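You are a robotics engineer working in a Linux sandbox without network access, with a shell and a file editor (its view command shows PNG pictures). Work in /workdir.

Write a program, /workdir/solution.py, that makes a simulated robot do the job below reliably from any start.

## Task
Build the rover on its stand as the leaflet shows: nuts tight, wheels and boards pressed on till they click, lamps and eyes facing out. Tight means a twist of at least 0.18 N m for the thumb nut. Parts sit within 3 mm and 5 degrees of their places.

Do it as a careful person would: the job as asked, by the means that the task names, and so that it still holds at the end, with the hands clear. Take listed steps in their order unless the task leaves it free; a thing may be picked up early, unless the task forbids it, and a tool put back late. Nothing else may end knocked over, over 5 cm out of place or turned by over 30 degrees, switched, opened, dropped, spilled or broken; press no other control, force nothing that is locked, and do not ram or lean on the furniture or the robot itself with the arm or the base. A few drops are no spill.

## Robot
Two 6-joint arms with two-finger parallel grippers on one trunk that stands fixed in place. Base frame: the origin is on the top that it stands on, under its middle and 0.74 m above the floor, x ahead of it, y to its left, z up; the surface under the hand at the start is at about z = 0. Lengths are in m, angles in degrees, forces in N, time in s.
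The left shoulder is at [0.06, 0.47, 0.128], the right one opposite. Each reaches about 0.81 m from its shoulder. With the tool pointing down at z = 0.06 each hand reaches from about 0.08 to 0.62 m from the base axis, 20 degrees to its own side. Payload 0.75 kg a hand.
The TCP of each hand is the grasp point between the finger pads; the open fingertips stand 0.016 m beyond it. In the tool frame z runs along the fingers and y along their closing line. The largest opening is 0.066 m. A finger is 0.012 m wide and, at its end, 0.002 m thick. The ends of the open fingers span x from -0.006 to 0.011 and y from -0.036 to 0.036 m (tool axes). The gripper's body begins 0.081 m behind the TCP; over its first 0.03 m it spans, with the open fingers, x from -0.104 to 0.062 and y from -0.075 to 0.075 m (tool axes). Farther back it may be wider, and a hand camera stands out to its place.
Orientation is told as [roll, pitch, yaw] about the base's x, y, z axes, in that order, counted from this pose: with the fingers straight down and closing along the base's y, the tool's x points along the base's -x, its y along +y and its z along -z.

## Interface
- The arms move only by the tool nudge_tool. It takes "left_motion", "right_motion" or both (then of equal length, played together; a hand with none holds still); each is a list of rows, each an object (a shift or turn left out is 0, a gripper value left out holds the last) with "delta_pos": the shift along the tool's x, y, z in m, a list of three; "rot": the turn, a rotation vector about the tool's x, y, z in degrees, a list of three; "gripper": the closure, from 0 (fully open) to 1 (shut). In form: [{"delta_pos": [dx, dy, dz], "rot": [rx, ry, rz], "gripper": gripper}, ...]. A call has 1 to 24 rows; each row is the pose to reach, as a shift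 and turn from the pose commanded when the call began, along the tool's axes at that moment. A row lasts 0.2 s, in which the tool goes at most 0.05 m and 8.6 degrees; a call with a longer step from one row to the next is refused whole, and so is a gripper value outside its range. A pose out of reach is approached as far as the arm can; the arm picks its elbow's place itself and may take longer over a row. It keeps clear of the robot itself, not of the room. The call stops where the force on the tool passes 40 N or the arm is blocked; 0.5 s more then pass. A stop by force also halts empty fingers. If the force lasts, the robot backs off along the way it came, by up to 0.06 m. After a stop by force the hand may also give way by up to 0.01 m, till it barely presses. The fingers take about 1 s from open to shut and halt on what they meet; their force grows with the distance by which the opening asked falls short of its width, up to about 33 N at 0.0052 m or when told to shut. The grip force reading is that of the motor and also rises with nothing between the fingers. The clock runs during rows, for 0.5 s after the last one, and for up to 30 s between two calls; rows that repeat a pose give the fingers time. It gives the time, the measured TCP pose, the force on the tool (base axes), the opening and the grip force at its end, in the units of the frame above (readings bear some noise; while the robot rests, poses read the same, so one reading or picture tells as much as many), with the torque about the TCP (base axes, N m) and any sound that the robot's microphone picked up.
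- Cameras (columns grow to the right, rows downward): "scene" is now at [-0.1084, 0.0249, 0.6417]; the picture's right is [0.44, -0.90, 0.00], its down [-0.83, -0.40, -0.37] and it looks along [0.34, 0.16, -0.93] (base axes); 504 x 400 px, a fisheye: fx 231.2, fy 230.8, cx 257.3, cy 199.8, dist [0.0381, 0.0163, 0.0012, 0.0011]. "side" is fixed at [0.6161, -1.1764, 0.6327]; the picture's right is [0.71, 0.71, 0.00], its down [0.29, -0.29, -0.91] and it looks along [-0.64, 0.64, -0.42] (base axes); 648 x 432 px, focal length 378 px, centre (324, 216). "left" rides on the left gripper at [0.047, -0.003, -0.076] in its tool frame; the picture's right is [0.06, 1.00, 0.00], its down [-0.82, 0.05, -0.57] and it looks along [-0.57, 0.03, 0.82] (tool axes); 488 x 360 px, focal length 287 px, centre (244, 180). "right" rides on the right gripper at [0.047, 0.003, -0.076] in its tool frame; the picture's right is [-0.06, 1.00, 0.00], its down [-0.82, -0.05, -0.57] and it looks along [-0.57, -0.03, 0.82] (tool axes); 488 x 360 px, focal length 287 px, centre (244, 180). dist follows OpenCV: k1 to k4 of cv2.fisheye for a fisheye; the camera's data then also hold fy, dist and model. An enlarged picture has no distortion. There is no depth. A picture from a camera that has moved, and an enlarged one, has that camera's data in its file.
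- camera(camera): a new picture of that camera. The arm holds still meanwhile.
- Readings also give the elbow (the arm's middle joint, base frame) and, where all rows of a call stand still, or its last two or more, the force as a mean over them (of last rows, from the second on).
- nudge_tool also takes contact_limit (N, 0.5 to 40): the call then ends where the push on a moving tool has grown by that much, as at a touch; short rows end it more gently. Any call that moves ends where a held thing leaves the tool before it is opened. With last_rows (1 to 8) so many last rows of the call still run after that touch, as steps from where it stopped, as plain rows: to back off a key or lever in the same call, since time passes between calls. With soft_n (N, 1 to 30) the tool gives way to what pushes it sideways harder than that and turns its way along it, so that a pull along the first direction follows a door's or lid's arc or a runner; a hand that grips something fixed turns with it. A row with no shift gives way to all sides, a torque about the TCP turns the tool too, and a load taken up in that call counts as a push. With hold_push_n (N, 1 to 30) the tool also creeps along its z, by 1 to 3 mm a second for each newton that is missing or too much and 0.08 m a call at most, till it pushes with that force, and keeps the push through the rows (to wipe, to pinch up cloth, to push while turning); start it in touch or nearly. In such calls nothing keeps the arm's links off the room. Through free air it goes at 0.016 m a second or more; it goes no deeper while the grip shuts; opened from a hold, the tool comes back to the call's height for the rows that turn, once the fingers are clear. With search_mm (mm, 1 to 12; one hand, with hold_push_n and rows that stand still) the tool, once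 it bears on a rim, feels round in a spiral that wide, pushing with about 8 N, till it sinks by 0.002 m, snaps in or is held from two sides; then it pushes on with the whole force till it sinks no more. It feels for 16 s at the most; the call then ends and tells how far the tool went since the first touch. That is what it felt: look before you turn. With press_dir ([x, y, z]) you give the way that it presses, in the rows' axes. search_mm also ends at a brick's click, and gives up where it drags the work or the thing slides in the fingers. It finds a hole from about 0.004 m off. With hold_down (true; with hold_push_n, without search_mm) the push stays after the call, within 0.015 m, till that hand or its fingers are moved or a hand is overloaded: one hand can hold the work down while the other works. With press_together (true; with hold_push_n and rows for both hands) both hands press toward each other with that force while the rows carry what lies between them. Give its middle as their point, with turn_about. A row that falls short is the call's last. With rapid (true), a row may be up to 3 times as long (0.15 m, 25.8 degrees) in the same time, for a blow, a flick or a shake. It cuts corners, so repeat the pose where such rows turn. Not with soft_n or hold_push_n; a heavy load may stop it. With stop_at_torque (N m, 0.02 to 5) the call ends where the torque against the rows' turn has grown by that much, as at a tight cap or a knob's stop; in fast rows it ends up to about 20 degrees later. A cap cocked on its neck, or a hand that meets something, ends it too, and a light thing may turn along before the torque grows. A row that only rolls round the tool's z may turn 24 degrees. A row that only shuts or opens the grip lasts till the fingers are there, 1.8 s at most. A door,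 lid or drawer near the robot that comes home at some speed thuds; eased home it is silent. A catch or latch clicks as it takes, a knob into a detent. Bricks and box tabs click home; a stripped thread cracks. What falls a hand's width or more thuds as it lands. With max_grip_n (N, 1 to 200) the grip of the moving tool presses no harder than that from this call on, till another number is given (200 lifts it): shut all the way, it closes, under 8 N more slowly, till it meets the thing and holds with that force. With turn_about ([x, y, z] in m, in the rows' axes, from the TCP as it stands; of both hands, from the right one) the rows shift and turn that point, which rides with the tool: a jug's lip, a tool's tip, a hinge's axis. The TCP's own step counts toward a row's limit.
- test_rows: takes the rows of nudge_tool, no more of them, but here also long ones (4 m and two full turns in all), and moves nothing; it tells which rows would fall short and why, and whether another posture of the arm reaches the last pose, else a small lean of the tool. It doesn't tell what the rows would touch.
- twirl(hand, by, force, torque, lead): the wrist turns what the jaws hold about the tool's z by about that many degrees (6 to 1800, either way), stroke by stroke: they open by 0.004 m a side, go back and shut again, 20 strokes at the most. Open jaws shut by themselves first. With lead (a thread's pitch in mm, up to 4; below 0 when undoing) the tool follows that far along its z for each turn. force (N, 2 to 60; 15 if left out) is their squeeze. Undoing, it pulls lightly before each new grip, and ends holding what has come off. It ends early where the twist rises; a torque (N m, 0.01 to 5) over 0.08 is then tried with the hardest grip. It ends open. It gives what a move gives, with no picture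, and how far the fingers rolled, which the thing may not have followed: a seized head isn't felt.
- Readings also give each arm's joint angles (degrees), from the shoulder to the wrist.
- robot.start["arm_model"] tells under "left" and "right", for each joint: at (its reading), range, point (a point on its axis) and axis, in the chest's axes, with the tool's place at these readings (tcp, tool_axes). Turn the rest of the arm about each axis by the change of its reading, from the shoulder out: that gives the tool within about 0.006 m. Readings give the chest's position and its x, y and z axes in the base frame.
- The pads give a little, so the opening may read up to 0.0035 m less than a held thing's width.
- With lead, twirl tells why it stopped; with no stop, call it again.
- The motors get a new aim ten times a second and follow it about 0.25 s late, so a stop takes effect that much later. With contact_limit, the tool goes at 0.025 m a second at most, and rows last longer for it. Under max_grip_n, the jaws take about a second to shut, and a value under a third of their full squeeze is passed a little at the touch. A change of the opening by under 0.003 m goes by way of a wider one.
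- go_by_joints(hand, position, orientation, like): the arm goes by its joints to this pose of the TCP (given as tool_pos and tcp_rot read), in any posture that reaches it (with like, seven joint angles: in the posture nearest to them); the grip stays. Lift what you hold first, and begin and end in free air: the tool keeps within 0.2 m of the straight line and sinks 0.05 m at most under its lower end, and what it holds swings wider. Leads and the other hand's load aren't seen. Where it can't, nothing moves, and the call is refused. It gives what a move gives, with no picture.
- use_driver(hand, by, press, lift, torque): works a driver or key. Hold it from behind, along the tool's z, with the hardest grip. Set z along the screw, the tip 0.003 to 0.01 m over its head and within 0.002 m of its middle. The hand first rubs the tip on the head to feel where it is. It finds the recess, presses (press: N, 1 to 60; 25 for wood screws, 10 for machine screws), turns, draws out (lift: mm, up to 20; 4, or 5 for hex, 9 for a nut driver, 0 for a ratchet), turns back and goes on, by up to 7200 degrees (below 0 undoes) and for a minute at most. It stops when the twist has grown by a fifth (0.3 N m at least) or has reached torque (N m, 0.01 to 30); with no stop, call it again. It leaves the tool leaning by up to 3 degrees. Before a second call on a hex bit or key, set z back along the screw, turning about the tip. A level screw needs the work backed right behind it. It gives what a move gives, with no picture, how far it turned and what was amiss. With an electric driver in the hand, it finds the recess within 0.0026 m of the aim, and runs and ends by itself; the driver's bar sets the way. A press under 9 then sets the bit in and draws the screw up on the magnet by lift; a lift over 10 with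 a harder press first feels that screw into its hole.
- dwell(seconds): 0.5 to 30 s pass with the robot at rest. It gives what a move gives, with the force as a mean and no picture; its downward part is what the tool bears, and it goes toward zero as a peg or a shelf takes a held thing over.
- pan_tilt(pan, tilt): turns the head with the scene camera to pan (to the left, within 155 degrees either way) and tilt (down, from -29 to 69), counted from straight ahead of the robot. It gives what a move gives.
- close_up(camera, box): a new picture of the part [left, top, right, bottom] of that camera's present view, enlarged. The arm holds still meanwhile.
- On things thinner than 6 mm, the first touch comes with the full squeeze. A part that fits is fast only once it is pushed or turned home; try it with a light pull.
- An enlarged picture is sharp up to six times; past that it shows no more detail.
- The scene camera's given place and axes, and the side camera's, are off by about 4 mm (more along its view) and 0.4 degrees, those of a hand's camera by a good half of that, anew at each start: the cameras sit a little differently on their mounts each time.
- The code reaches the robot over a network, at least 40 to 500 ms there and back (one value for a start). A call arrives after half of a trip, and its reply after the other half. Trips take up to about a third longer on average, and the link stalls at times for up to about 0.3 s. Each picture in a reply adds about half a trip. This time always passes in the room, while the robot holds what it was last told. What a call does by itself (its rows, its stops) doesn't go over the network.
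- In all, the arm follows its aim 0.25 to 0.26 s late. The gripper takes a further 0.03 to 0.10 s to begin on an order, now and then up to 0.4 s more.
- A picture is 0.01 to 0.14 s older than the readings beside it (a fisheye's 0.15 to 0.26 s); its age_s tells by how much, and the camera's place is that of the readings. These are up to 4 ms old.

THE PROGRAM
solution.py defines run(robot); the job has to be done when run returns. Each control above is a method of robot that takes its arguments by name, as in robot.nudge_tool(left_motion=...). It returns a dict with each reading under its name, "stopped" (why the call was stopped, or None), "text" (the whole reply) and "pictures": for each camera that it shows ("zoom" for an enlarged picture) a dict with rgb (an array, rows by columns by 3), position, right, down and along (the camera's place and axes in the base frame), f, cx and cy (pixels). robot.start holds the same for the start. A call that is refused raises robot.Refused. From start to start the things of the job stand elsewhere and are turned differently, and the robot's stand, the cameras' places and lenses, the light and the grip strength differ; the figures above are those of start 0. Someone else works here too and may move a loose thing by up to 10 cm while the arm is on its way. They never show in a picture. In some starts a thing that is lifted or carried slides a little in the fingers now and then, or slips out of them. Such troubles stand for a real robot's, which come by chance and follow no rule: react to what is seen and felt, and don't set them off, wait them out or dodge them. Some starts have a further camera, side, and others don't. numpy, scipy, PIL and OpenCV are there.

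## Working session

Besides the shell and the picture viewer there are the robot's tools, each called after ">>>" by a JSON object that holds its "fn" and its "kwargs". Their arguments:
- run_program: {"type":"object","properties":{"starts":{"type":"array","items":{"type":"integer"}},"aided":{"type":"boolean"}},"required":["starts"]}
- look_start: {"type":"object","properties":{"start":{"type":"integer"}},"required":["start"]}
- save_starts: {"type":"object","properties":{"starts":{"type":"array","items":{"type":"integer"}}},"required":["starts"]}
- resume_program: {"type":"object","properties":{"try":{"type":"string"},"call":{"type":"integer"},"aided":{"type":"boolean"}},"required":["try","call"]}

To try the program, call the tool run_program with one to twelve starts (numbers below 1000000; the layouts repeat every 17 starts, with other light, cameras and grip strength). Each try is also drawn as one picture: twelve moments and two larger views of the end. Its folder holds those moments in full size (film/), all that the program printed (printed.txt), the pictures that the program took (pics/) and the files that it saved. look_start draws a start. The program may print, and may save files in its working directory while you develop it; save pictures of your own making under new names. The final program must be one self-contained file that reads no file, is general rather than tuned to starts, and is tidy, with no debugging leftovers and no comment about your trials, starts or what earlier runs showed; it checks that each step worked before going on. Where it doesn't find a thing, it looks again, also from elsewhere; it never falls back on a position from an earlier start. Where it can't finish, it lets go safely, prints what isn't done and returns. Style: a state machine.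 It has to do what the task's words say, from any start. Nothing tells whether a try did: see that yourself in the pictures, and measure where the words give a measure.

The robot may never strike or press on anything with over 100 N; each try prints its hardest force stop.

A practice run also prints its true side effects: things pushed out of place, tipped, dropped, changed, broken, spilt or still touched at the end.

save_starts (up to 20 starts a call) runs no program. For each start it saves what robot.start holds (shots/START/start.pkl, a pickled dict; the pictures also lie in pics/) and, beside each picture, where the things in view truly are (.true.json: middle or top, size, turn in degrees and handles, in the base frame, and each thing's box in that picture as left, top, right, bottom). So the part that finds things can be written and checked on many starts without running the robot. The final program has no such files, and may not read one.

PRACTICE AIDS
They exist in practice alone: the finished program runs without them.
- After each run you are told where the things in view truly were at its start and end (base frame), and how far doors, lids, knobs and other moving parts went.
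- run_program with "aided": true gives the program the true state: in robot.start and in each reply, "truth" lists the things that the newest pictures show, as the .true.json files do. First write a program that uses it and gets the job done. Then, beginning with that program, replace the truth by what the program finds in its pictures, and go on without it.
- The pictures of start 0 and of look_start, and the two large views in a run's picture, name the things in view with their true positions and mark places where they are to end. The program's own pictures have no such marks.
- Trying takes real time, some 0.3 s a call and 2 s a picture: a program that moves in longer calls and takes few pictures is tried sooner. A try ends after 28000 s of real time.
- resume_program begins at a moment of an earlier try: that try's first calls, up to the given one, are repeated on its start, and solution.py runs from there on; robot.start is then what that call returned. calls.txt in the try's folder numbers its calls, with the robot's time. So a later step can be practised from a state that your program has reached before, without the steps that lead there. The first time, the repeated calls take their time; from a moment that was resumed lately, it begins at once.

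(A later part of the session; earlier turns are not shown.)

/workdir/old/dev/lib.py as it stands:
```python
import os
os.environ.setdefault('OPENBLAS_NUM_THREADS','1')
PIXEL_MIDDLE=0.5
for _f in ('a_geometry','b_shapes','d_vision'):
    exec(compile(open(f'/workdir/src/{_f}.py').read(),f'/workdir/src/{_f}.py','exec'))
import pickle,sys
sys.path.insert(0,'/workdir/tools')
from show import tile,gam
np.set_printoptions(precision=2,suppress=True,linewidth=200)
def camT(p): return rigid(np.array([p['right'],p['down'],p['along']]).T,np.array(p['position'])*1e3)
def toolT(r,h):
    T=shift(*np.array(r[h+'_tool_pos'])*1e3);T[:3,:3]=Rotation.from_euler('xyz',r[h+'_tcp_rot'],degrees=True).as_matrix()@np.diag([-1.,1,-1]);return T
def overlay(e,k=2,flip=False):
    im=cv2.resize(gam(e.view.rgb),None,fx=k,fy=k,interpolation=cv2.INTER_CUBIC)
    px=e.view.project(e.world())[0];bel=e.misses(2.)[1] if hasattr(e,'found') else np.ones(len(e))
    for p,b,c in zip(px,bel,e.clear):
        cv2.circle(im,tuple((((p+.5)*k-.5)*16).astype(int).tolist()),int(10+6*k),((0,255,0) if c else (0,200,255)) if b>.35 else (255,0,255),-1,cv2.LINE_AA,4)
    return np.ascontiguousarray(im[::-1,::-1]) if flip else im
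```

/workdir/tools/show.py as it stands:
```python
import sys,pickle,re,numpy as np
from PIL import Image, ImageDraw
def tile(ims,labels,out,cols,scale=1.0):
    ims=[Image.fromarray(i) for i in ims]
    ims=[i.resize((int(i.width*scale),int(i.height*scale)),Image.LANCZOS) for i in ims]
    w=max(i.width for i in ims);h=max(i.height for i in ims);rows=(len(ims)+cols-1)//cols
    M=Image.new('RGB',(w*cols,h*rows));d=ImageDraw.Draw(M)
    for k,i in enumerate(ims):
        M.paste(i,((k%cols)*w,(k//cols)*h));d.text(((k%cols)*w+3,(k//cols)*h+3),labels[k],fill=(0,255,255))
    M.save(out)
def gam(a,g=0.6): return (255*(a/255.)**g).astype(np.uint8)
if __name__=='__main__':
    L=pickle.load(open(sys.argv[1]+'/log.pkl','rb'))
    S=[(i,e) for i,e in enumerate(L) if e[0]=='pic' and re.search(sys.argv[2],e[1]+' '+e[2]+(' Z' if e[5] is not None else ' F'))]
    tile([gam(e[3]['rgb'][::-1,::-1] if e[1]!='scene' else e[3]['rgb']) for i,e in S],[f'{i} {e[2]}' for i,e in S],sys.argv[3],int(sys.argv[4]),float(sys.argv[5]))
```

```bash
cd /workdir && cat src/f_bench.py src/g_leaflet.py
```

```text
# ---------------------------------------------------------------- the bench

FLAT = np.array([1, 1, 0, 0, 0, 1.0])  # the ways in which a resting thing can move


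def fisheye_pixel(picture, point):
    x, y, z = carry(inv(camera_pose(picture)), point)
    angle = np.arctan2(np.hypot(x, y), z)
    radius = angle * (1 + picture['dist'] @ angle ** np.array([2, 4, 6, 8])) / np.hypot(x, y)
    return np.array([picture['cx'] + picture['f'] * radius * x, picture['cy'] + picture['fy'] * radius * y])


def grid(x, y, z, pitch):
    xs, ys = np.meshgrid(np.arange(x[0], x[1], pitch), np.arange(y[0], y[1], pitch), indexing='ij')
    return np.stack([xs, ys, np.full_like(xs, z)], axis=-1)


class Bench:
    """What stands where, as the cameras tell it."""

    AREA = (-140.0, 420.0), (-520.0, 520.0)

    def __init__(self, robot, arms):
        self.robot, self.arms = robot, arms
        self.table = Body('table', shape=Shape(Solid((-100, 600), (-600, 600), (-200, 0), WOOD, weight=0), spacing=50))
        self.head = Body('scene')
        self.stand = Body('stand', shape=stand_shape())
        self.trays, self.parts = [], {}
        for name, (shape, parts) in PACKING.items():
            self.trays.append(Body(name, shape=shape))
            self.parts.update({key: Body(key, self.trays[-1], place, form) for key, (form, place) in parts.items()})
        self.things = [self.stand, *self.trays, *self.parts.values()]

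    def group(self, base):
        return [thing for thing in self.things if thing.rides_on(base)]

    def overview(self):
        """Enlarged pictures from the head that cover the bench."""
        wide = self.robot.camera(camera='scene')['pictures']['scene']
        views = []
        for y in (270, 0, -270):
            middle = fisheye_pixel(wide, (120, y, 0))
            box = [int(v) for v in (*(middle - 66), *(middle + 66))]
            picture = self.robot.close_up(camera='scene', box=box)['pictures']['zoom']
            views.append(View(picture, Body('zoom', self.head, inv(camera_pose(wide)) @ camera_pose(picture))))
        return views, camera_pose(wide)

    def plan(self, views, height, pitch):
        """The bench as a map of the plane at `height`."""
        points = grid(*self.AREA, height, pitch)
        image, best = np.zeros(points.shape, np.float32) + WOOD, np.full(points.shape[:2], np.inf)
        for view in views:
            pixels = view.project(points)[0]
            off_centre = np.abs(pixels - view.centre).max(-1)
            better = view.contains(pixels, 0) & (off_centre < best)
            blurred = cv2.GaussianBlur(view.smooth, (0, 0), 0.4 * pitch)
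            image[better], best[better] = view.sample(pixels, blurred)[better], off_centre[better]
        return image.astype(np.float32)

    def portrait(self, base, height, pitch):
        """How `base` and what rides on it would look on that map: colours, mask and corner."""
        group, eye = self.group(base), self.head.pose[:3, 3]
        corners = np.vstack([carry(body.pose, body.shape.box()) for body in group])
        lo, hi = corners.min(0) - 4 * pitch, corners.max(0) + 4 * pitch
        points = grid((lo[0], hi[0]), (lo[1], hi[1]), height, pitch)
        _, which, _, colour = cast(group, eye, unit(points.reshape(-1, 3) - eye))
        covered = (which >= 0).reshape(points.shape[:2])
        colour = np.where(covered[..., None], np.nan_to_num(colour, nan=120).reshape(points.shape), WOOD)
        mask = cv2.dilate(covered.astype(np.uint8), np.ones((7, 7), np.uint8))
        return cv2.GaussianBlur(colour.astype(np.float32), (0, 0), 0.7), mask, lo[:2]

    def sweep(self, base, image, headings, height, pitch):
        """Set `base` to the place and heading at which it looks most like the map."""
        first, best = base.pose, (-np.inf, base.pose)
        for angle in headings:
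            base.pose = shift(*first[:3, 3]) @ turn(z=angle) @ shift(*-first[:3, 3]) @ first
            colour, mask, corner = self.portrait(base, height, pitch)
            score = np.nan_to_num(cv2.matchTemplate(tints(image), tints(colour), cv2.TM_CCOEFF_NORMED, mask=mask),
                                  posinf=0)
            at = np.array(np.unravel_index(score.argmax(), score.shape)) * pitch + np.array(self.AREA)[:, 0]
            if score.max() > best[0]:
                best = score.max(), shift(*(at - corner)) @ base.pose
        base.pose = best[1]
        return best[0]

    def blank(self, image, base, height, pitch):
        """Paint a thing that is already found out of the map."""
        points = carry(inv(base.pose), grid(*self.AREA, height, pitch))
        inside = np.all((points[..., :2] > base.shape.lo[:2] - 5) & (points[..., :2] < base.shape.hi[:2] + 5), axis=-1)
        ring = cv2.dilate(inside.astype(np.uint8), np.ones((9, 9), np.uint8)).astype(bool) & ~inside
        image[inside] = np.median(image[ring], axis=0)

    def survey(self):
        """Find both trays and the stand. Tells whether all three are sure."""
        views, self.head.pose = self.overview()
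        image = self.plan(views, 8, 4.0)
        for base, half_turn in zip([*self.trays, self.stand], (180, 180, 90)):
            base.pose = shift(*np.mean(self.AREA, axis=1))
            self.sweep(base, image, np.arange(-half_turn, half_turn, 9), 8, 4.0)
            self.sweep(base, image, np.arange(-6, 7, 2), 8, 4.0)
            self.blank(image, base, 8, 4.0)
            Fit(views, self.group(base), [self.table, *self.group(base)], {base: FLAT * 5}, (8, 4))
        free = {self.head: [4, 4, 6, 0.4, 0.4, 0.4], **{base: FLAT * 50 for base in [*self.trays, self.stand]}}
        fit = Fit(views, self.things, [self.table, *self.things], free, (5, 3))
        return fit

    def scene(self):
        return [self.table, *self.things, *(finger for arm in self.arms for finger in arm.fingers)]

    def views(self, arm, point=None, zoom=2.2):
        """A picture from a hand's camera, and an enlarged one around `point`."""
        wide = self.robot.camera(camera=arm.side)['pictures'][arm.side]
        views = [View(wide, arm.camera)]
        if point is not None:
            half = (views[0].centre + 0.5) / zoom
            middle = np.clip(views[0].project(point)[0], half, half * (2 * zoom - 1))
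            box = [int(v) for v in (*(middle - half), *(middle + half))]
            picture = self.robot.close_up(camera=arm.side, box=box)['pictures']['zoom']
            views.append(View(picture, Body('zoom', arm.camera, inv(camera_pose(wide)) @ camera_pose(picture))))
        return views

    def locate(self, views, bodies, mover, doubt, guesses, slide, good=0.72):
        """Fit `mover` from each guess in turn till one is good, and keep the best."""
        first, scene, best = mover.local, self.scene(), None
        for guess in guesses:
            mover.local = first @ guess
            fit = Fit(views[:1], bodies, scene, {mover: doubt}, (12, 6, 4) if slide > 20 else (6, 4), slide)
            if best is None or fit.match()[0] > best[0]:
                best = fit.match()[0], mover.local
            if best[0] > good:
                break
        mover.local = best[1]
        return Fit(views, bodies, scene, {mover: doubt}, (5, 3))

    def locate_hand(self, arm, views):
        """Correct where a hand is from the things that its camera sees."""
        doubt = 1.5 * arm.calibration.doubt() + [0.5, 0.5, 0.5, 0.05, 0.05, 0.1]
        guesses = [twist(doubt * [0, 0, up, 0, 0, round]) for up in (0, 0.6, -0.6) for round in (0, 0.8, -0.8)]
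        resting = [thing for thing in self.things if not thing.rides_on(arm.hand)]
        fit = self.locate(views, resting, arm.hand, doubt, guesses, np.clip(3 * doubt[:3].max(), 12, 50))
        share, seen = fit.match()
        if share > 0.6:
            arm.calibration.learn(arm.hand.pose, 3 * fit.covariance)
        arm.note(arm.reply)
        return share > 0.6

    def locate_camera(self, arm, views):
        """Correct how a camera sits on its hand from the open fingers in its pictures."""
        arm.set_opening(Arm.OPEN + 0.15)
        Fit(views[:1], arm.fingers, arm.fingers, {arm.camera: [3, 3, 3, 0.01, 0.01, 0.2]}, (14, 8, 4), slide=20)
        return Fit(views, arm.fingers, arm.fingers, {arm.camera: [3, 3, 3, 0.05, 0.05, 0.2]}, (6, 4, 3)).match()[0] > 0.6

    def locate_part(self, part, views, doubt, slide=10):
        """Correct where a part is. Gives the share of its edges that were met."""
        return self.locate(views, [part], part, np.array(doubt, float), [np.eye(4)], slide).match()[0]

    def room(self, arm, pose, opening, but=None):
        """The room that a hand would have at a pose, leaving one part out."""
        pieces = [(arm.hand.shape, pose)]
        pieces += [(finger.shape, pose @ shift(y=s * opening / 2)) for finger, s in zip(arm.fingers, (1, -1))]
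        return min(thing.shape.gap(shape, inv(thing.pose) @ place)
                   for thing in [self.table, *self.things] if thing is not but for shape, place in pieces)

    def travel_height(self, arm, goal):
        """How high the fingertips must go to pass over all things on the way to a pose."""
        way = np.linspace(arm.hand.pose[:2, 3], goal[:2, 3], 12)
        top, hang = 0.0, 0.0
        for thing in self.things:
            corners = carry(thing.pose, thing.shape.box())
            if thing.rides_on(arm.hand):
                there = carry(goal @ inv(arm.hand.pose), corners)
                hang = max(0, arm.hand.pose[2, 3] - corners[:, 2].min(), goal[2, 3] - there[:, 2].min())
                hang += 0.1 * norm(thing.shape.hi - thing.shape.lo)
            elif np.linalg.norm(way[:, None] - corners[:, :2], axis=-1).min() < 110:
                top = max(top, corners[:, 2].max())
        return top + hang + 20


def tints(image):
    """Brightness and two colour differences, which count for more."""
    return image @ np.array([[0.33, 1, 0.75], [0.33, -1, 0.75], [0.33, 0, -1.5]], np.float32)


# ---------------------------------------------------------------- the leaflet

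@dataclass
class Grip:
    """A way to hold a part: the pads meet it at `point`, `width` apart, with the hand turned
    by `yaw` and the fingertips `depth` beyond the point."""

    point: tuple
    yaw: float
    width: float
    depth: float

    def pose(self, spin=0.0, tilt=0.0):
        return shift(*self.point) @ turn(z=self.yaw + spin) @ turn(y=tilt) @ shift(z=-self.depth)


@dataclass
class Step:
    """`part` goes to `seat` on `base`, along `way` in its own axes; it first meets its
    lead-in `entry` before it is home, and is then left, pressed or screwed."""

    part: str
    base: str
    seat: np.ndarray
    entry: float
    grips: tuple
    finish: str = 'leave'
    spins: tuple = (0,)  # turns about its z that leave the part as it is
    way: tuple = (0, 0, -1)


ROUND = tuple(range(0, 360, 45))
MOTOR_GRIPS = (Grip((-1, 0, 16), 0, 18.3, 4.5),)
WHEEL_GRIPS = (Grip((0, 0, 0), 90, 59.6, 6),)
SPACER_GRIPS = (Grip((0, 0, 20), 0, 15.9, 7),)
NUT_GRIPS = (Grip((-2.9, 0, 10.5), 0, 26, 2.8),)
SMALL_BOARD_GRIPS = (Grip((0, 0, 6), 0, 21.7, 3.5), Grip((0, 0, 6), 90, 15.7, 3.5))
BAR_GRIPS = (Grip((-1.5, 0, 11), 0, 51.6, 4), Grip((0, 0, 12), 90, 6.3, 4))

LEAFLET = (
    Step('chassis', 'stand', shift(z=30), 8.6, (Grip((-8, 0, 12), 0, 40, 6),)),
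    Step('right motor', 'chassis', shift(9, -30, 3), 15.2, MOTOR_GRIPS),
    Step('left motor', 'chassis', shift(9, 30, 3), 15.2, MOTOR_GRIPS),
    Step('right wheel', 'right motor', shift(-21, -27, 11.2), 7.3, WHEEL_GRIPS, 'press', way=(0, 1, 0)),
    Step('left wheel', 'left motor', shift(-21, 27, 11.2) @ turn(z=180), 7.3, WHEEL_GRIPS, 'press', way=(0, 1, 0)),
    Step('rear spacer', 'chassis', shift(54, 0, 3), 48, SPACER_GRIPS, spins=ROUND),
    Step('front spacer', 'chassis', shift(-54, 0, 3), 48, SPACER_GRIPS, spins=ROUND),
    Step('battery', 'chassis', shift(z=3), 15.2, (Grip((0, 0, 20), 90, 57.4, 5), Grip((0, 0, 26), 0, 33.6, 2.5)),
         spins=(0, 180)),
    Step('deck', 'chassis', shift(z=37), 14, (Grip((-5, 0, 4), 0, 59.8, 5),)),
    Step('rear nut', 'chassis', shift(54, 0, 40), 11, NUT_GRIPS, 'screw', ROUND),
    Step('front nut', 'chassis', shift(-54, 0, 40), 11, NUT_GRIPS, 'screw', ROUND),
    Step('computer', 'deck', shift(z=3), 5.8, (Grip((0, 0, 8), 0, 29.6, 2.5), Grip((0, 0, 6), 90, 59.6, 3.5)), 'press'),
    Step('green board', 'computer', shift(z=11), 4.3, (Grip((0, 0, 5), 0, 29.6, 3), Grip((0, 0, 6), 90, 60, 3)), 'press'),
    Step('purple board', 'green board', shift(18, 0, 9.8), 4.9, SMALL_BOARD_GRIPS, 'press'),
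    Step('blue board', 'green board', shift(-18, 0, 9.8), 4.9, SMALL_BOARD_GRIPS, 'press'),
    Step('left light bar', 'deck', shift(0, 24.3, 3) @ turn(z=-90), 4.6, BAR_GRIPS),
    Step('right light bar', 'deck', shift(0, -24.3, 3) @ turn(z=90), 4.6, BAR_GRIPS),
    Step('range finder', 'deck', shift(-76, 0, 3), 6.7, (Grip((0, 0, 14), 0, 43.8, 5), Grip((0, 0, 24), 90, 8, 2.5))),
)
```

```bash
cd /workdir && cat src/h_job.py dev/lib.py dev/harness.py
```

```text
# ---------------------------------------------------------------- the job

class Trouble(Exception):
    """A step did not work out."""


@dataclass
class Plan:
    """How one part is moved: by which arm and grip, and to which pose on which base."""

    arm: Arm
    grip: Grip
    hold: np.ndarray  # the hand in the part's frame
    base: Body
    seat: np.ndarray
    final: bool  # False where the part is only set down to be taken anew


class Job:
    """The state machine. Each state does one thing, checks it, and names the next state."""

    def __init__(self, robot):
        self.robot = robot
        self.arms = [Arm(robot, 'left'), Arm(robot, 'right')]
        self.bench = Bench(robot, self.arms)
        self.todo = list(LEAFLET)
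        self.plan = None
        self.state = 'survey'

    def run(self):
        while self.state:
            self.state = getattr(self, self.state)()

    @property
    def step(self):
        return self.todo[0]

    @property
    def part(self):
        return self.bench.parts[self.step.part]

    @property
    def arm(self):
        return self.plan.arm

    # States

    def survey(self):
        self.robot.pan_tilt(pan=0, tilt=68)
        for arm in self.arms:
            arm.reset_aim()
        self.bench.survey()
        return 'calibrate'

    def calibrate(self):
        for arm, tray in zip(self.arms, self.bench.trays):
            arm.travel(self.home(arm), 150, Arm.OPEN)
            views = self.bench.views(arm, arm.hand.pose[:3, 3], 2.0)
            if not self.bench.locate_camera(arm, views):
                raise Trouble('the fingers are not seen')
            arm.move(shift(130, np.sign(tray.pose[1, 3]) * 235, 140))
            self.look(arm)
        return 'choose'

    def choose(self):
        if not self.todo:
            return 'finish'
        step, last = self.step, self.plan
        base = self.bench.parts.get(step.base, self.bench.stand)
        arm = min(self.arms, key=lambda arm: norm(arm.chain.points[0, :2] - self.part.pose[:2, 3]))
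        self.plan = self.find_plan(arm, base, [step.seat @ turn(z=spin) for spin in step.spins], True)
        if not self.plan:
            tray = self.bench.trays[self.arms.index(arm)]
            self.plan = self.find_plan(arm, tray, [shift(20, -50, TRAY_FLOOR)], False)
        if not self.plan:
            raise Trouble('no grip reaches it')
        if last and last.arm is not self.arm:
            self.go(last.arm, self.home(last.arm))
        return 'approach'

    def approach(self):
        arm, part = self.arm, self.part
        self.go(arm, shift(z=42) @ part.pose @ self.plan.hold, Arm.OPEN)
        views = self.look(arm, part)
        if self.bench.locate_part(part, views, [2, 2, 0.3, 0.2, 0.2, 3]) < 0.5:
            raise Trouble('it is not where it was')
        return 'take'

    def take(self):
        arm, part, grip = self.arm, self.part, self.plan.grip
        goal = part.pose @ self.plan.hold
        top = min(carry(part.pose, part.shape.box())[:, 2].max(), goal[2, 3] + 20)
        above = shift(z=top + 5 - goal[2, 3]) @ goal
        arm.move(above, opening=min(Arm.OPEN, grip.width + 16))
        self.bench.locate_part(part, self.look(arm), [0.7, 0.7, 0.3, 0.2, 0.2, 1], 0)
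        goal = part.pose @ self.plan.hold
        self.settle(arm, shift(z=top + 5 - goal[2, 3]) @ goal, 1.0, 4)
        arm.move(goal, 4)
        self.settle(arm, goal, 1.0, 0.8)
        part.attach(arm.hand)
        arm.grip(0)
        if abs(arm.opening - grip.width + 1.5) > 3:
            raise Trouble(f'the fingers closed to {arm.opening:.1f} mm')
        arm.move(shift(z=16) @ arm.hand.pose, 3)
        self.check_hold(self.look(arm, part), 1.5)
        return 'bring'

    def bring(self):
        arm = self.arm
        gate = self.hand_at(self.entry() + 4)
        self.go(arm, shift(z=30 if self.way()[2] > -0.5 else 22) @ gate)
        self.check_hold(self.look(arm, self.part))
        return 'insert'

    def insert(self):
        arm, entry = self.arm, self.entry()
        for attempt in range(5):
            arm.move(self.hand_at(entry + 4), 6)
            self.check_hold(self.look(arm, self.part))
            self.settle(arm, self.hand_at(entry + 2), 0.5, 1.5, self.way())
            arm.move(self.hand_at(max(entry - 9, -3)), 1.5, free=False)
            self.check_hold(self.look(arm, self.part))
            if self.short() < max(entry - 3, 0.8) or (self.step.finish != 'leave' and self.short() < entry - 1):
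                break
        else:
            raise Trouble('it does not go in')
        if self.plan.final and self.step.finish != 'leave':
            return self.step.finish
        for _ in range(3):
            if self.short() > 0.6:
                arm.move(self.hand_at(-2), 4, free=False)
                self.check_hold(self.look(arm, self.part))
        return 'release'

    def press(self):
        arm = self.arm
        arm.heard = ''
        for force in (5, 10, 15, 20, 26):
            arm.push(force * self.way())
            self.check_hold(self.look(arm, self.part))
            if 'click' in arm.heard:
                break
        return 'release'

    def screw(self):
        arm = self.arm
        for _ in range(4):
            arm.note(self.robot.twirl(hand=arm.side, by=1800, force=15, torque=0.24, lead=1.0))
            self.bench.locate_part(self.part, self.look(arm, self.part), [1, 1, 3, 1, 1, 0.1])
            if 'tight' in arm.reply['text'] or 'twist' in arm.reply['text']:
                break
        arm.aim = arm.joints + arm.drag(arm.joints)[0]
        return 'release'

    def release(self):
        arm, part, plan = self.arm, self.part, self.plan
        arm.relax()
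        part.attach(plan.base)
        part.local = plan.seat
        arm.grip(min(Arm.OPEN, plan.grip.width + 7))
        top = min(carry(part.pose, part.shape.box())[:, 2].max(), arm.hand.pose[2, 3] + 30)
        arm.move(shift(z=top + 8 - arm.hand.pose[2, 3]) @ arm.hand.pose, 4)
        if self.step.finish == 'screw':
            arm.reset_aim()
        return 'inspect'

    def inspect(self):
        arm, part = self.arm, self.part
        arm.move(arm.leaned(shift(z=15) @ arm.hand.pose), opening=Arm.OPEN)
        self.bench.locate_part(part, self.look(arm, part), [1, 1, 1, 2, 2, 2])
        if self.plan.final:
            self.todo.pop(0)
        return 'choose'

    def finish(self):
        self.go(self.arm, self.home(self.arm))

    # Helpers of the states

    @staticmethod
    def home(arm):
        return shift(270, np.sign(arm.chain.points[0, 1]) * 300, 170)

    def go(self, arm, goal, opening=None):
        arm.travel(goal, self.bench.travel_height(arm, goal), opening)

    def look(self, arm, part=None):
        point = None if part is None else carry(part.pose, (part.shape.lo + part.shape.hi) / 2)
        size = 0 if part is None else norm(part.shape.hi - part.shape.lo)
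        views = self.bench.views(arm, None if size > 120 else point, 2.6 if size < 45 else 1.9)
        if not self.bench.locate_hand(arm, views):
            raise Trouble('the hand does not see what it should')
        return views

    def check_hold(self, views, slack=1.0):
        """Measure how the part sits in the fingers."""
        axes = self.part.local[:3, :3] ** 2
        doubt = slack * np.r_[np.array([1, 0.7, 0.7]) @ axes, np.array([0.4, 2, 0.7]) @ axes]
        if self.bench.locate_part(self.part, views, doubt) < 0.3:
            raise Trouble('it is not seen in the fingers')

    def settle(self, arm, goal, across, along, way=(0, 0, 1), tries=6):
        """Move to a pose again and again till the hand is near enough, across and along a way."""
        for _ in range(tries):
            miss = goal[:3, 3] - arm.hand.pose[:3, 3]
            turned = norm(untwist(inv(goal) @ arm.hand.pose)[3:])
            if norm(np.cross(miss, way)) < across and abs(dot(miss, way)) < along and turned < 0.8:
                break
            arm.move(goal, 2)

    def entry(self):
        return self.step.entry if self.plan.final else 0.0

    def seat(self):
        return self.plan.base.pose @ self.plan.seat

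    def way(self):
        return self.seat()[:3, :3] @ self.step.way

    def short(self):
        """How far the part still has to go."""
        return dot(self.seat()[:3, 3] - self.part.pose[:3, 3], self.way())

    def hand_at(self, short):
        """Where the hand is when the part in it is this far from home."""
        return shift(*-short * self.way()) @ self.seat() @ inv(self.part.local)

    def find_plan(self, arm, base, seats, final):
        step, part, options = self.step, self.part, []
        for rank, grip in enumerate(step.grips):
            holds = ([turn(z=spin) @ grip.pose() for spin in step.spins] if step.finish == 'screw' else
                     [grip.pose(spin, tilt) for spin in sorted({0, 180, *step.spins}) for tilt in (0, 10, -10, 20, -20, 30, -30)])
            for hold in holds:
                for seat in seats:
                    ends = part.pose @ hold, base.pose @ seat @ hold
                    cost = 3 * rank + sum(lean(pose) / 10 + abs(heading(pose)) / 90 for pose in ends)
                    options.append((cost, ends, Plan(arm, grip, hold, base, seat, final)))
        for _, (first, last), plan in sorted(options, key=lambda option: option[0]):
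            before = shift(*(base.pose @ plan.seat)[:3, :3] @ step.way * -(step.entry + 4)) @ last
            if (all(arm.reaches(pose) for pose in (first, shift(z=22) @ first, last, before))
                    and self.bench.room(arm, first, min(Arm.OPEN, plan.grip.width + 16), part) > 0.7
                    and self.bench.room(arm, last, min(Arm.OPEN, plan.grip.width + 7), part) > 0.7
                    and arm.clears_body(first)):
                return plan
        return None


def run(robot):
    Job(robot).run()
import os,glob
os.environ.setdefault('OPENBLAS_NUM_THREADS','1')
for _f in sorted(glob.glob('/workdir/src/*.py')):
    exec(compile(open(_f).read(),_f,'exec'))
import pickle,sys,time
sys.path.insert(0,'/workdir/tools')
from show import tile,gam
cv2.setNumThreads(1)
np.set_printoptions(precision=2,suppress=True,linewidth=200)
def overlay(e,k=2,flip=False):
    im=cv2.resize(gam(e.view.rgb),None,fx=k,fy=k,interpolation=cv2.INTER_CUBIC)
    px=e.view.project(e.world())[0];bel=e.misses(2.)[1] if hasattr(e,'found') else np.ones(len(e))
    for p,b,c in zip(px,bel,e.clear):
        cv2.circle(im,tuple((((p+.5)*k-.5)*16).astype(int).tolist()),int(10+6*k),((0,255,0) if c else (0,200,255)) if b>.35 else (255,0,255),-1,cv2.LINE_AA,4)
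    return np.ascontiguousarray(im[::-1,::-1]) if flip else im
class Rec:
    """robot wrapper that logs every call"""
    def __init__(s,robot): s.r=robot;s.start=robot.start;s.Refused=robot.Refused;s.log=[('start',{},robot.start,None)];s.tag=None
    def __getattr__(s,n):
        if n.startswith('__'): raise AttributeError(n)
        def f(**k):
            r=getattr(s.r,n)(**k);s.log.append((n,k,r,s.tag));return r
        return f
    def save(s): pickle.dump(s.log,open('log.pkl','wb'))
# development wrapper: logs states, moves and fits; saves overlays and checkpoints for resume_program
import lib,traceback
from lib import *
G=type('G',(),dict(n=0,clock=0.,robot=None,job=None,k=0,f=None,truth=None))
def say(*a):
    if G.f is None: G.f=open('log.txt','a')
    print(f'{G.n:4d} {G.clock:6.0f}',*[' '.join(str(x).split()) for x in a],file=G.f,flush=True)
SKIP=('left_','right_','clock','chest','head pan','left joints','right joints','truth')
def wrapper(): return W
class Wrap:
    def __reduce__(s): return (wrapper,())
    def __getattr__(s,n):
        if n.startswith('__'): raise AttributeError(n)
        if n in('start','Refused'): return getattr(G.robot,n)
        def f(**k):
            G.n+=1
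            try: r=getattr(G.robot,n)(**k)
            except G.robot.Refused as e: say('!! refused',n,e);raise
            G.clock=r.get('clock',G.clock)
            if r.get('truth'): G.truth=r['truth']
            if n not in('camera','close_up'):
                t=[l for l in r['text'].split('\n') if l and not l.startswith(SKIP) and l!='every row is in reach']
                if t: say('  >>',n,' | '.join(t)[:600])
            return r
        return f
W=Wrap()
def hook(cls,name,after):
    old=getattr(cls,name)
    def new(self,*a,**k):
        pre=after(self,None,a,k,True);r=old(self,*a,**k);after(self,(r,pre),a,k,False);return r
    setattr(cls,name,new)
def h_locate(B,r,a,k,before):
    views,bodies,mover=a[:3]
    if before: return mover.local
    fit,first=r;J=G.job;G.k+=1;extra=''
    if J.todo and J.plan and mover is J.part:
        e=untwist(inv(J.seat())@mover.pose);extra=f'| seat {e.round(1)}' if norm(e[:3])<100 else ''
        if mover.parent is J.arm.hand: extra+=f' hold {untwist(mover.local@J.plan.hold).round(1)}'
    say(f'  fit#{G.k}',mover.name,untwist(inv(first)@mover.local).round(1),'m %.2f/%d'%fit.match(),extra)
    for i,v in enumerate(views):
        if not hasattr(v,'im'): v.im=gam(v.rgb);v.file=f'ov/{G.n-len(views)+1+i:04d}_{J.step.part.replace(" ","-") if J.todo else "end"}_{J.state}.jpg'
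    for e in fit.edges:
        for p,b in zip(e.view.project(e.world())[0],e.misses(2.)[1]):
            cv2.circle(e.view.im,tuple((p*16).astype(int).tolist()),11,((0,255,0) if len(bodies)>1 else (0,220,255)) if b>.35 else (255,0,255),-1,cv2.LINE_AA,4)
    for v in views: cv2.imwrite(v.file,v.im[:,:,::-1] if v.camera.rides_on(B.head) else v.im[::-1,::-1,::-1],[1,92])
def h_move(A,r,a,k,before):
    if not before: say('  move',A.side[0],'to',a[0][:3,3].round(),'miss',untwist(inv(a[0])@A.hand.pose).round(1),'F',np.round(A.reply[A.side+'_ft_force']))
def h_push(A,r,a,k,before):
    if before: return A.hand.pose
    say('  push',np.round(a[0]),'went',untwist(inv(r[1])@A.hand.pose).round(1),'F',np.round(A.reply[A.side+'_ft_force']))
def h_grip(A,r,a,k,before):
    if before: return A.hand.pose
    say('  grip',a[0],'->',round(A.opening,1),A.reply[A.side+'_finger_force'],'went',untwist(inv(r[1])@A.hand.pose).round(1))
hook(Bench,'locate',h_locate);hook(Arm,'move',h_move);hook(Arm,'travel',h_move);hook(Arm,'push',h_push);hook(Arm,'grip',h_grip)
def setstate(J,s):
    J.__dict__['state']=s
    if G.job is not J: return
    say('==',s,J.step.part if J.todo else '',f'yaw {heading(J.part.pose@J.plan.hold):.0f}>{heading(J.seat()@J.plan.hold):.0f} tilt {lean(J.plan.hold):.0f} w {J.plan.grip.width} final {J.plan.final}' if s=='approach' else '')
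    pickle.dump(J,open(f'ck/{G.n:04d}.pkl','wb'))
    if G.stop and G.stop(J): raise SystemError('stop')
Job.state=property(lambda J:J.__dict__['state'],setstate)
_views=Bench.views
def views(B,arm,*a,**k):
    V=_views(B,arm,*a,**k)
    pickle.dump((arm.side,[(cv2.imencode('.png',v.rgb)[1],v.f,v.centre,v.camera.local) for v in V],{b.name:(b.parent and b.parent.name,b.local) for b in B.things},arm.hand.pose,arm.opening,arm.calibration.doubt(),G.job.state,G.job.todo and G.job.step.part,G.truth),open(f'raw/{G.n:04d}.pkl','wb'))
    return V
Bench.views=views
SH={}
for nm,(sh,ps) in PACKING.items(): SH[nm]=sh;SH.update({k:v[0] for k,v in ps.items()})
def getshape(k): return SH.get(k)
Shape.__reduce__=lambda s:(getshape,(next((k for k,v in SH.items() if v is s),None),))
def go(robot,resume=None,prep=None,stop=None):
    G.robot=robot;G.stop=stop;t0=time.time()
    for d in('ov','ck','raw'): os.makedirs(d,exist_ok=True)
    if resume:
        J=pickle.load(open(resume,'rb'));G.n=int(resume[-8:-4]);F=Bench(W,J.arms);J.bench.stand.shape=F.stand.shape;J.bench.table.shape=F.table.shape
        J.todo=[s for t in J.todo for s in LEAFLET if s.part==t.part]
        for a in J.arms:
            a.hand.shape=GRIPPER_BODY
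            for f,s in zip(a.fingers,(1,-1)): f.shape=finger_shape(s)
    else: J=Job(W)
    G.job=J
    if prep: prep(J)
    try: J.run()
    except Exception as e:
        say('!!',repr(e));G.f.write(traceback.format_exc());print('FAILED',J.state,J.todo and J.step.part,repr(e))
    print(f'real {time.time()-t0:.0f} left {len(J.todo)}')
```

>>> {"fn": "run_program", "kwargs": {"starts": [0,1,2,5], "aided": true}}

```text
start 0: the program ran to its end; ended at 180 s after 153 calls; force stops 0; side effects: kit wheel1 is still touched; picture: runs/011_start0/film.png
truly, at the start (base frame, m): build stand middle [0.198, -0.036, 0.02], turned -124.0 degrees; rover chassis middle [0.183, 0.283, 0.04], turned -98.0 degrees; battery pack middle [0.044, 0.32, 0.019], turned -98.0 degrees; rover deck middle [0.167, 0.181, 0.019], turned -98.0 degrees; range finder middle [0.074, -0.323, 0.018], turned -92.0 degrees; drive motor middle [0.234, -0.275, 0.015], turned -2.0 degrees; deck spacer middle [0.009, 0.246, 0.021], turned -98.0 degrees; light bar middle [0.03, -0.221, 0.013], turned 178.0 degrees; drive motor middle [0.236, -0.213, 0.015], turned -2.0 degrees; deck spacer middle [0.002, 0.195, 0.021], turned -98.0 degrees; light bar middle [0.027, -0.311, 0.013], turned 178.0 degrees; drive wheel middle [0.141, -0.341, 0.034], turned -2.0 degrees; drive wheel middle [0.231, -0.345, 0.034], turned -2.0 degrees; thumb nut middle [0.057, 0.239, 0.011], turned -98.0 degrees; thumb nut middle [0.049, 0.188, 0.011], turned -98.0 degrees; computer module middle [0.148, -0.201, 0.012], turned -92.0 degrees
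truly, at the end (base frame, m): build stand middle [0.203, -0.027, 0.02], turned -126.0 degrees; rover chassis middle [0.205, -0.028, 0.049], turned -126.0 degrees; battery pack middle [0.044, 0.32, 0.019], turned -98.0 degrees; rover deck middle [0.167, 0.181, 0.019], turned -98.0 degrees; range finder middle [0.074, -0.323, 0.018], turned -92.0 degrees; drive motor middle [0.232, -0.002, 0.045], turned -36.0 degrees; deck spacer middle [0.009, 0.246, 0.021], turned -98.0 degrees; light bar middle [0.03, -0.221, 0.013], turned 178.0 degrees; drive motor middle [0.188, -0.061, 0.046], turned -36.0 degrees; deck spacer middle [0.002, 0.195, 0.021], turned -98.0 degrees; light bar middle [0.027, -0.311, 0.013], turned 178.0 degrees; drive wheel middle [0.141, -0.342, 0.034], turned -2.0 degrees; drive wheel middle [0.161, -0.062, 0.046], turned -36.0 degrees; thumb nut middle [0.057, 0.239, 0.011], turned -98.0 degrees; thumb nut middle [0.049, 0.188, 0.011], turned -98.0 degrees; computer module middle [0.148, -0.201, 0.012], turned -92.0 degrees
FAILED press right wheel Trouble('the hand does not see what it should')
real 261 left 15

start 1: the program ran to its end; ended at 39 s after 31 calls; force stops 0; side effects: kit chassis is still touched; picture: runs/011_start1/film.png
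truly, at the start (base frame, m): build stand middle [0.176, -0.01, 0.02], turned -86.0 degrees; rover chassis middle [0.186, 0.279, 0.04], turned -99.0 degrees; battery pack middle [0.047, 0.317, 0.019], turned -99.0 degrees; rover deck middle [0.168, 0.177, 0.019], turned -99.0 degrees; range finder middle [0.077, -0.324, 0.018], turned -81.0 degrees; drive motor middle [0.226, -0.247, 0.015], turned 9.0 degrees; deck spacer middle [0.011, 0.244, 0.021], turned -99.0 degrees; light bar middle [0.015, -0.232, 0.013], turned -171.0 degrees; drive motor middle [0.216, -0.186, 0.015], turned 9.0 degrees; deck spacer middle [0.003, 0.192, 0.021], turned -99.0 degrees; light bar middle [0.029, -0.321, 0.013], turned -171.0 degrees; drive wheel middle [0.147, -0.33, 0.034], turned 9.0 degrees; drive wheel middle [0.236, -0.316, 0.034], turned 9.0 degrees; thumb nut middle [0.059, 0.236, 0.011], turned -99.0 degrees; thumb nut middle [0.051, 0.185, 0.011], turned -99.0 degrees; computer module middle [0.128, -0.19, 0.012], turned -81.0 degrees
truly, at the end (base frame, m): build stand middle [0.176, -0.01, 0.02], turned -86.0 degrees; rover chassis middle [0.172, -0.013, 0.058], turned -86.0 degrees; battery pack middle [0.047, 0.317, 0.019], turned -99.0 degrees; rover deck middle [0.169, 0.177, 0.019], turned -99.0 degrees; range finder middle [0.077, -0.324, 0.018], turned -81.0 degrees; drive motor middle [0.226, -0.247, 0.015], turned 9.0 degrees; deck spacer middle [0.011, 0.244, 0.021], turned -99.0 degrees; light bar middle [0.015, -0.232, 0.013], turned -171.0 degrees; drive motor middle [0.216, -0.186, 0.015], turned 9.0 degrees; deck spacer middle [0.003, 0.192, 0.021], turned -99.0 degrees; light bar middle [0.029, -0.321, 0.013], turned -171.0 degrees; drive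 wheel middle [0.147, -0.33, 0.034], turned 9.0 degrees; drive wheel middle [0.236, -0.316, 0.034], turned 9.0 degrees; thumb nut middle [0.059, 0.236, 0.011], turned -99.0 degrees; thumb nut middle [0.051, 0.185, 0.011], turned -99.0 degrees; computer module middle [0.128, -0.19, 0.012], turned -81.0 degrees
FAILED insert chassis Trouble('the hand does not see what it should')
real 60 left 18

start 2: the program ran to its end; ended at 158 s after 111 calls; force stops 0; side effects: kit motor0 is still touched; kit motor0 does not stay where it was left; picture: runs/011_start2/film.png
truly, at the start (base frame, m): build stand middle [0.192, 0.02, 0.02], turned -79.0 degrees; rover chassis middle [0.194, 0.277, 0.04], turned -86.0 degrees; battery pack middle [0.05, 0.285, 0.019], turned -86.0 degrees; rover deck middle [0.199, 0.174, 0.019], turned -86.0 degrees; range finder middle [0.075, -0.316, 0.018], turned -93.0 degrees; drive motor middle [0.235, -0.271, 0.015], turned -3.0 degrees; deck spacer middle [0.031, 0.205, 0.021], turned -86.0 degrees; light bar middle [0.032, -0.214, 0.013], turned 177.0 degrees; drive motor middle [0.238, -0.209, 0.015], turned -3.0 degrees; deck spacer middle [0.034, 0.153, 0.021], turned -86.0 degrees; light bar middle [0.028, -0.304, 0.013], turned 177.0 degrees; drive wheel middle [0.142, -0.336, 0.034], turned -3.0 degrees; drive wheel middle [0.232, -0.34, 0.034], turned -3.0 degrees; thumb nut middle [0.079, 0.209, 0.011], turned -86.0 degrees; thumb nut middle [0.082, 0.157, 0.011], turned -86.0 degrees; computer module middle [0.151, -0.195, 0.012], turned -93.0 degrees
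truly, at the end (base frame, m): build stand middle [0.192, 0.02, 0.02], turned -79.0 degrees; rover chassis middle [0.195, 0.021, 0.049], turned -79.0 degrees; battery pack middle [0.05, 0.285, 0.019], turned -86.0 degrees; rover deck middle [0.199, 0.174, 0.019], turned -86.0 degrees; range finder middle [0.075, -0.316, 0.018], turned -93.0 degrees; drive motor middle [0.193, 0.058, 0.084], turned 10.0 degrees; deck spacer middle [0.031, 0.205, 0.021], turned -86.0 degrees; light bar middle [0.032, -0.214, 0.013], turned 177.0 degrees; drive motor middle [0.208, -0.013, 0.045], turned 11.0 degrees; deck spacer middle [0.034, 0.153, 0.021], turned -86.0 degrees; light bar middle [0.028, -0.304, 0.013], turned 177.0 degrees; drive wheel middle [0.142, -0.336, 0.034], turned -3.0 degrees; drive wheel middle [0.232, -0.34, 0.034], turned -3.0 degrees; thumb nut middle [0.079, 0.209, 0.011], turned -86.0 degrees; thumb nut middle [0.082, 0.157, 0.011], turned -86.0 degrees; computer module middle [0.151, -0.195, 0.012], turned -93.0 degrees
FAILED bring left motor Trouble('the hand does not see what it should')
real 216 left 16

start 5: the program ran to its end; ended at 71 s after 63 calls; force stops 0; side effects: kit chassis is still touched; picture: runs/011_start5/film.png
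truly, at the start (base frame, m): build stand middle [0.199, 0.023, 0.02], turned -101.0 degrees; rover chassis middle [0.168, 0.283, 0.04], turned -91.0 degrees; battery pack middle [0.025, 0.304, 0.019], turned -91.0 degrees; rover deck middle [0.164, 0.18, 0.019], turned -91.0 degrees; range finder middle [0.078, -0.324, 0.018], turned -89.0 degrees; drive motor middle [0.235, -0.268, 0.015], turned 1.0 degrees; deck spacer middle [-0.001, 0.226, 0.021], turned -91.0 degrees; light bar middle [0.028, -0.225, 0.013], turned -179.0 degrees; drive motor middle [0.234, -0.206, 0.015], turned 1.0 degrees; deck spacer middle [-0.002, 0.174, 0.021], turned -91.0 degrees; light bar middle [0.03, -0.315, 0.013], turned -179.0 degrees; drive wheel middle [0.146, -0.339, 0.034], turned 1.0 degrees; drive wheel middle [0.236, -0.338, 0.034], turned 1.0 degrees; thumb nut middle [0.047, 0.225, 0.011], turned -91.0 degrees; thumb nut middle [0.046, 0.173, 0.011], turned -91.0 degrees; computer module middle [0.145, -0.198, 0.012], turned -89.0 degrees
truly, at the end (base frame, m): build stand middle [0.199, 0.023, 0.02], turned -101.0 degrees; rover chassis middle [0.205, 0.022, 0.057], turned -101.0 degrees; battery pack middle [0.025, 0.304, 0.019], turned -91.0 degrees; rover deck middle [0.164, 0.18, 0.019], turned -91.0 degrees; range finder middle [0.078, -0.324, 0.018], turned -89.0 degrees; drive motor middle [0.235, -0.268, 0.015], turned 1.0 degrees; deck spacer middle [-0.001, 0.226, 0.021], turned -91.0 degrees; light bar middle [0.028, -0.225, 0.013], turned -179.0 degrees; drive motor middle [0.234, -0.206, 0.015], turned 1.0 degrees; deck spacer middle [-0.002, 0.174, 0.021], turned -91.0 degrees; light bar middle [0.03, -0.315, 0.013], turned -179.0 degrees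; drive wheel middle [0.146, -0.339, 0.034], turned 1.0 degrees; drive wheel middle [0.236, -0.338, 0.034], turned 1.0 degrees; thumb nut middle [0.047, 0.225, 0.011], turned -91.0 degrees; thumb nut middle [0.046, 0.173, 0.011], turned -91.0 degrees; computer module middle [0.145, -0.198, 0.012], turned -89.0 degrees
FAILED insert chassis Trouble('it does not go in')
real 107 left 18
```

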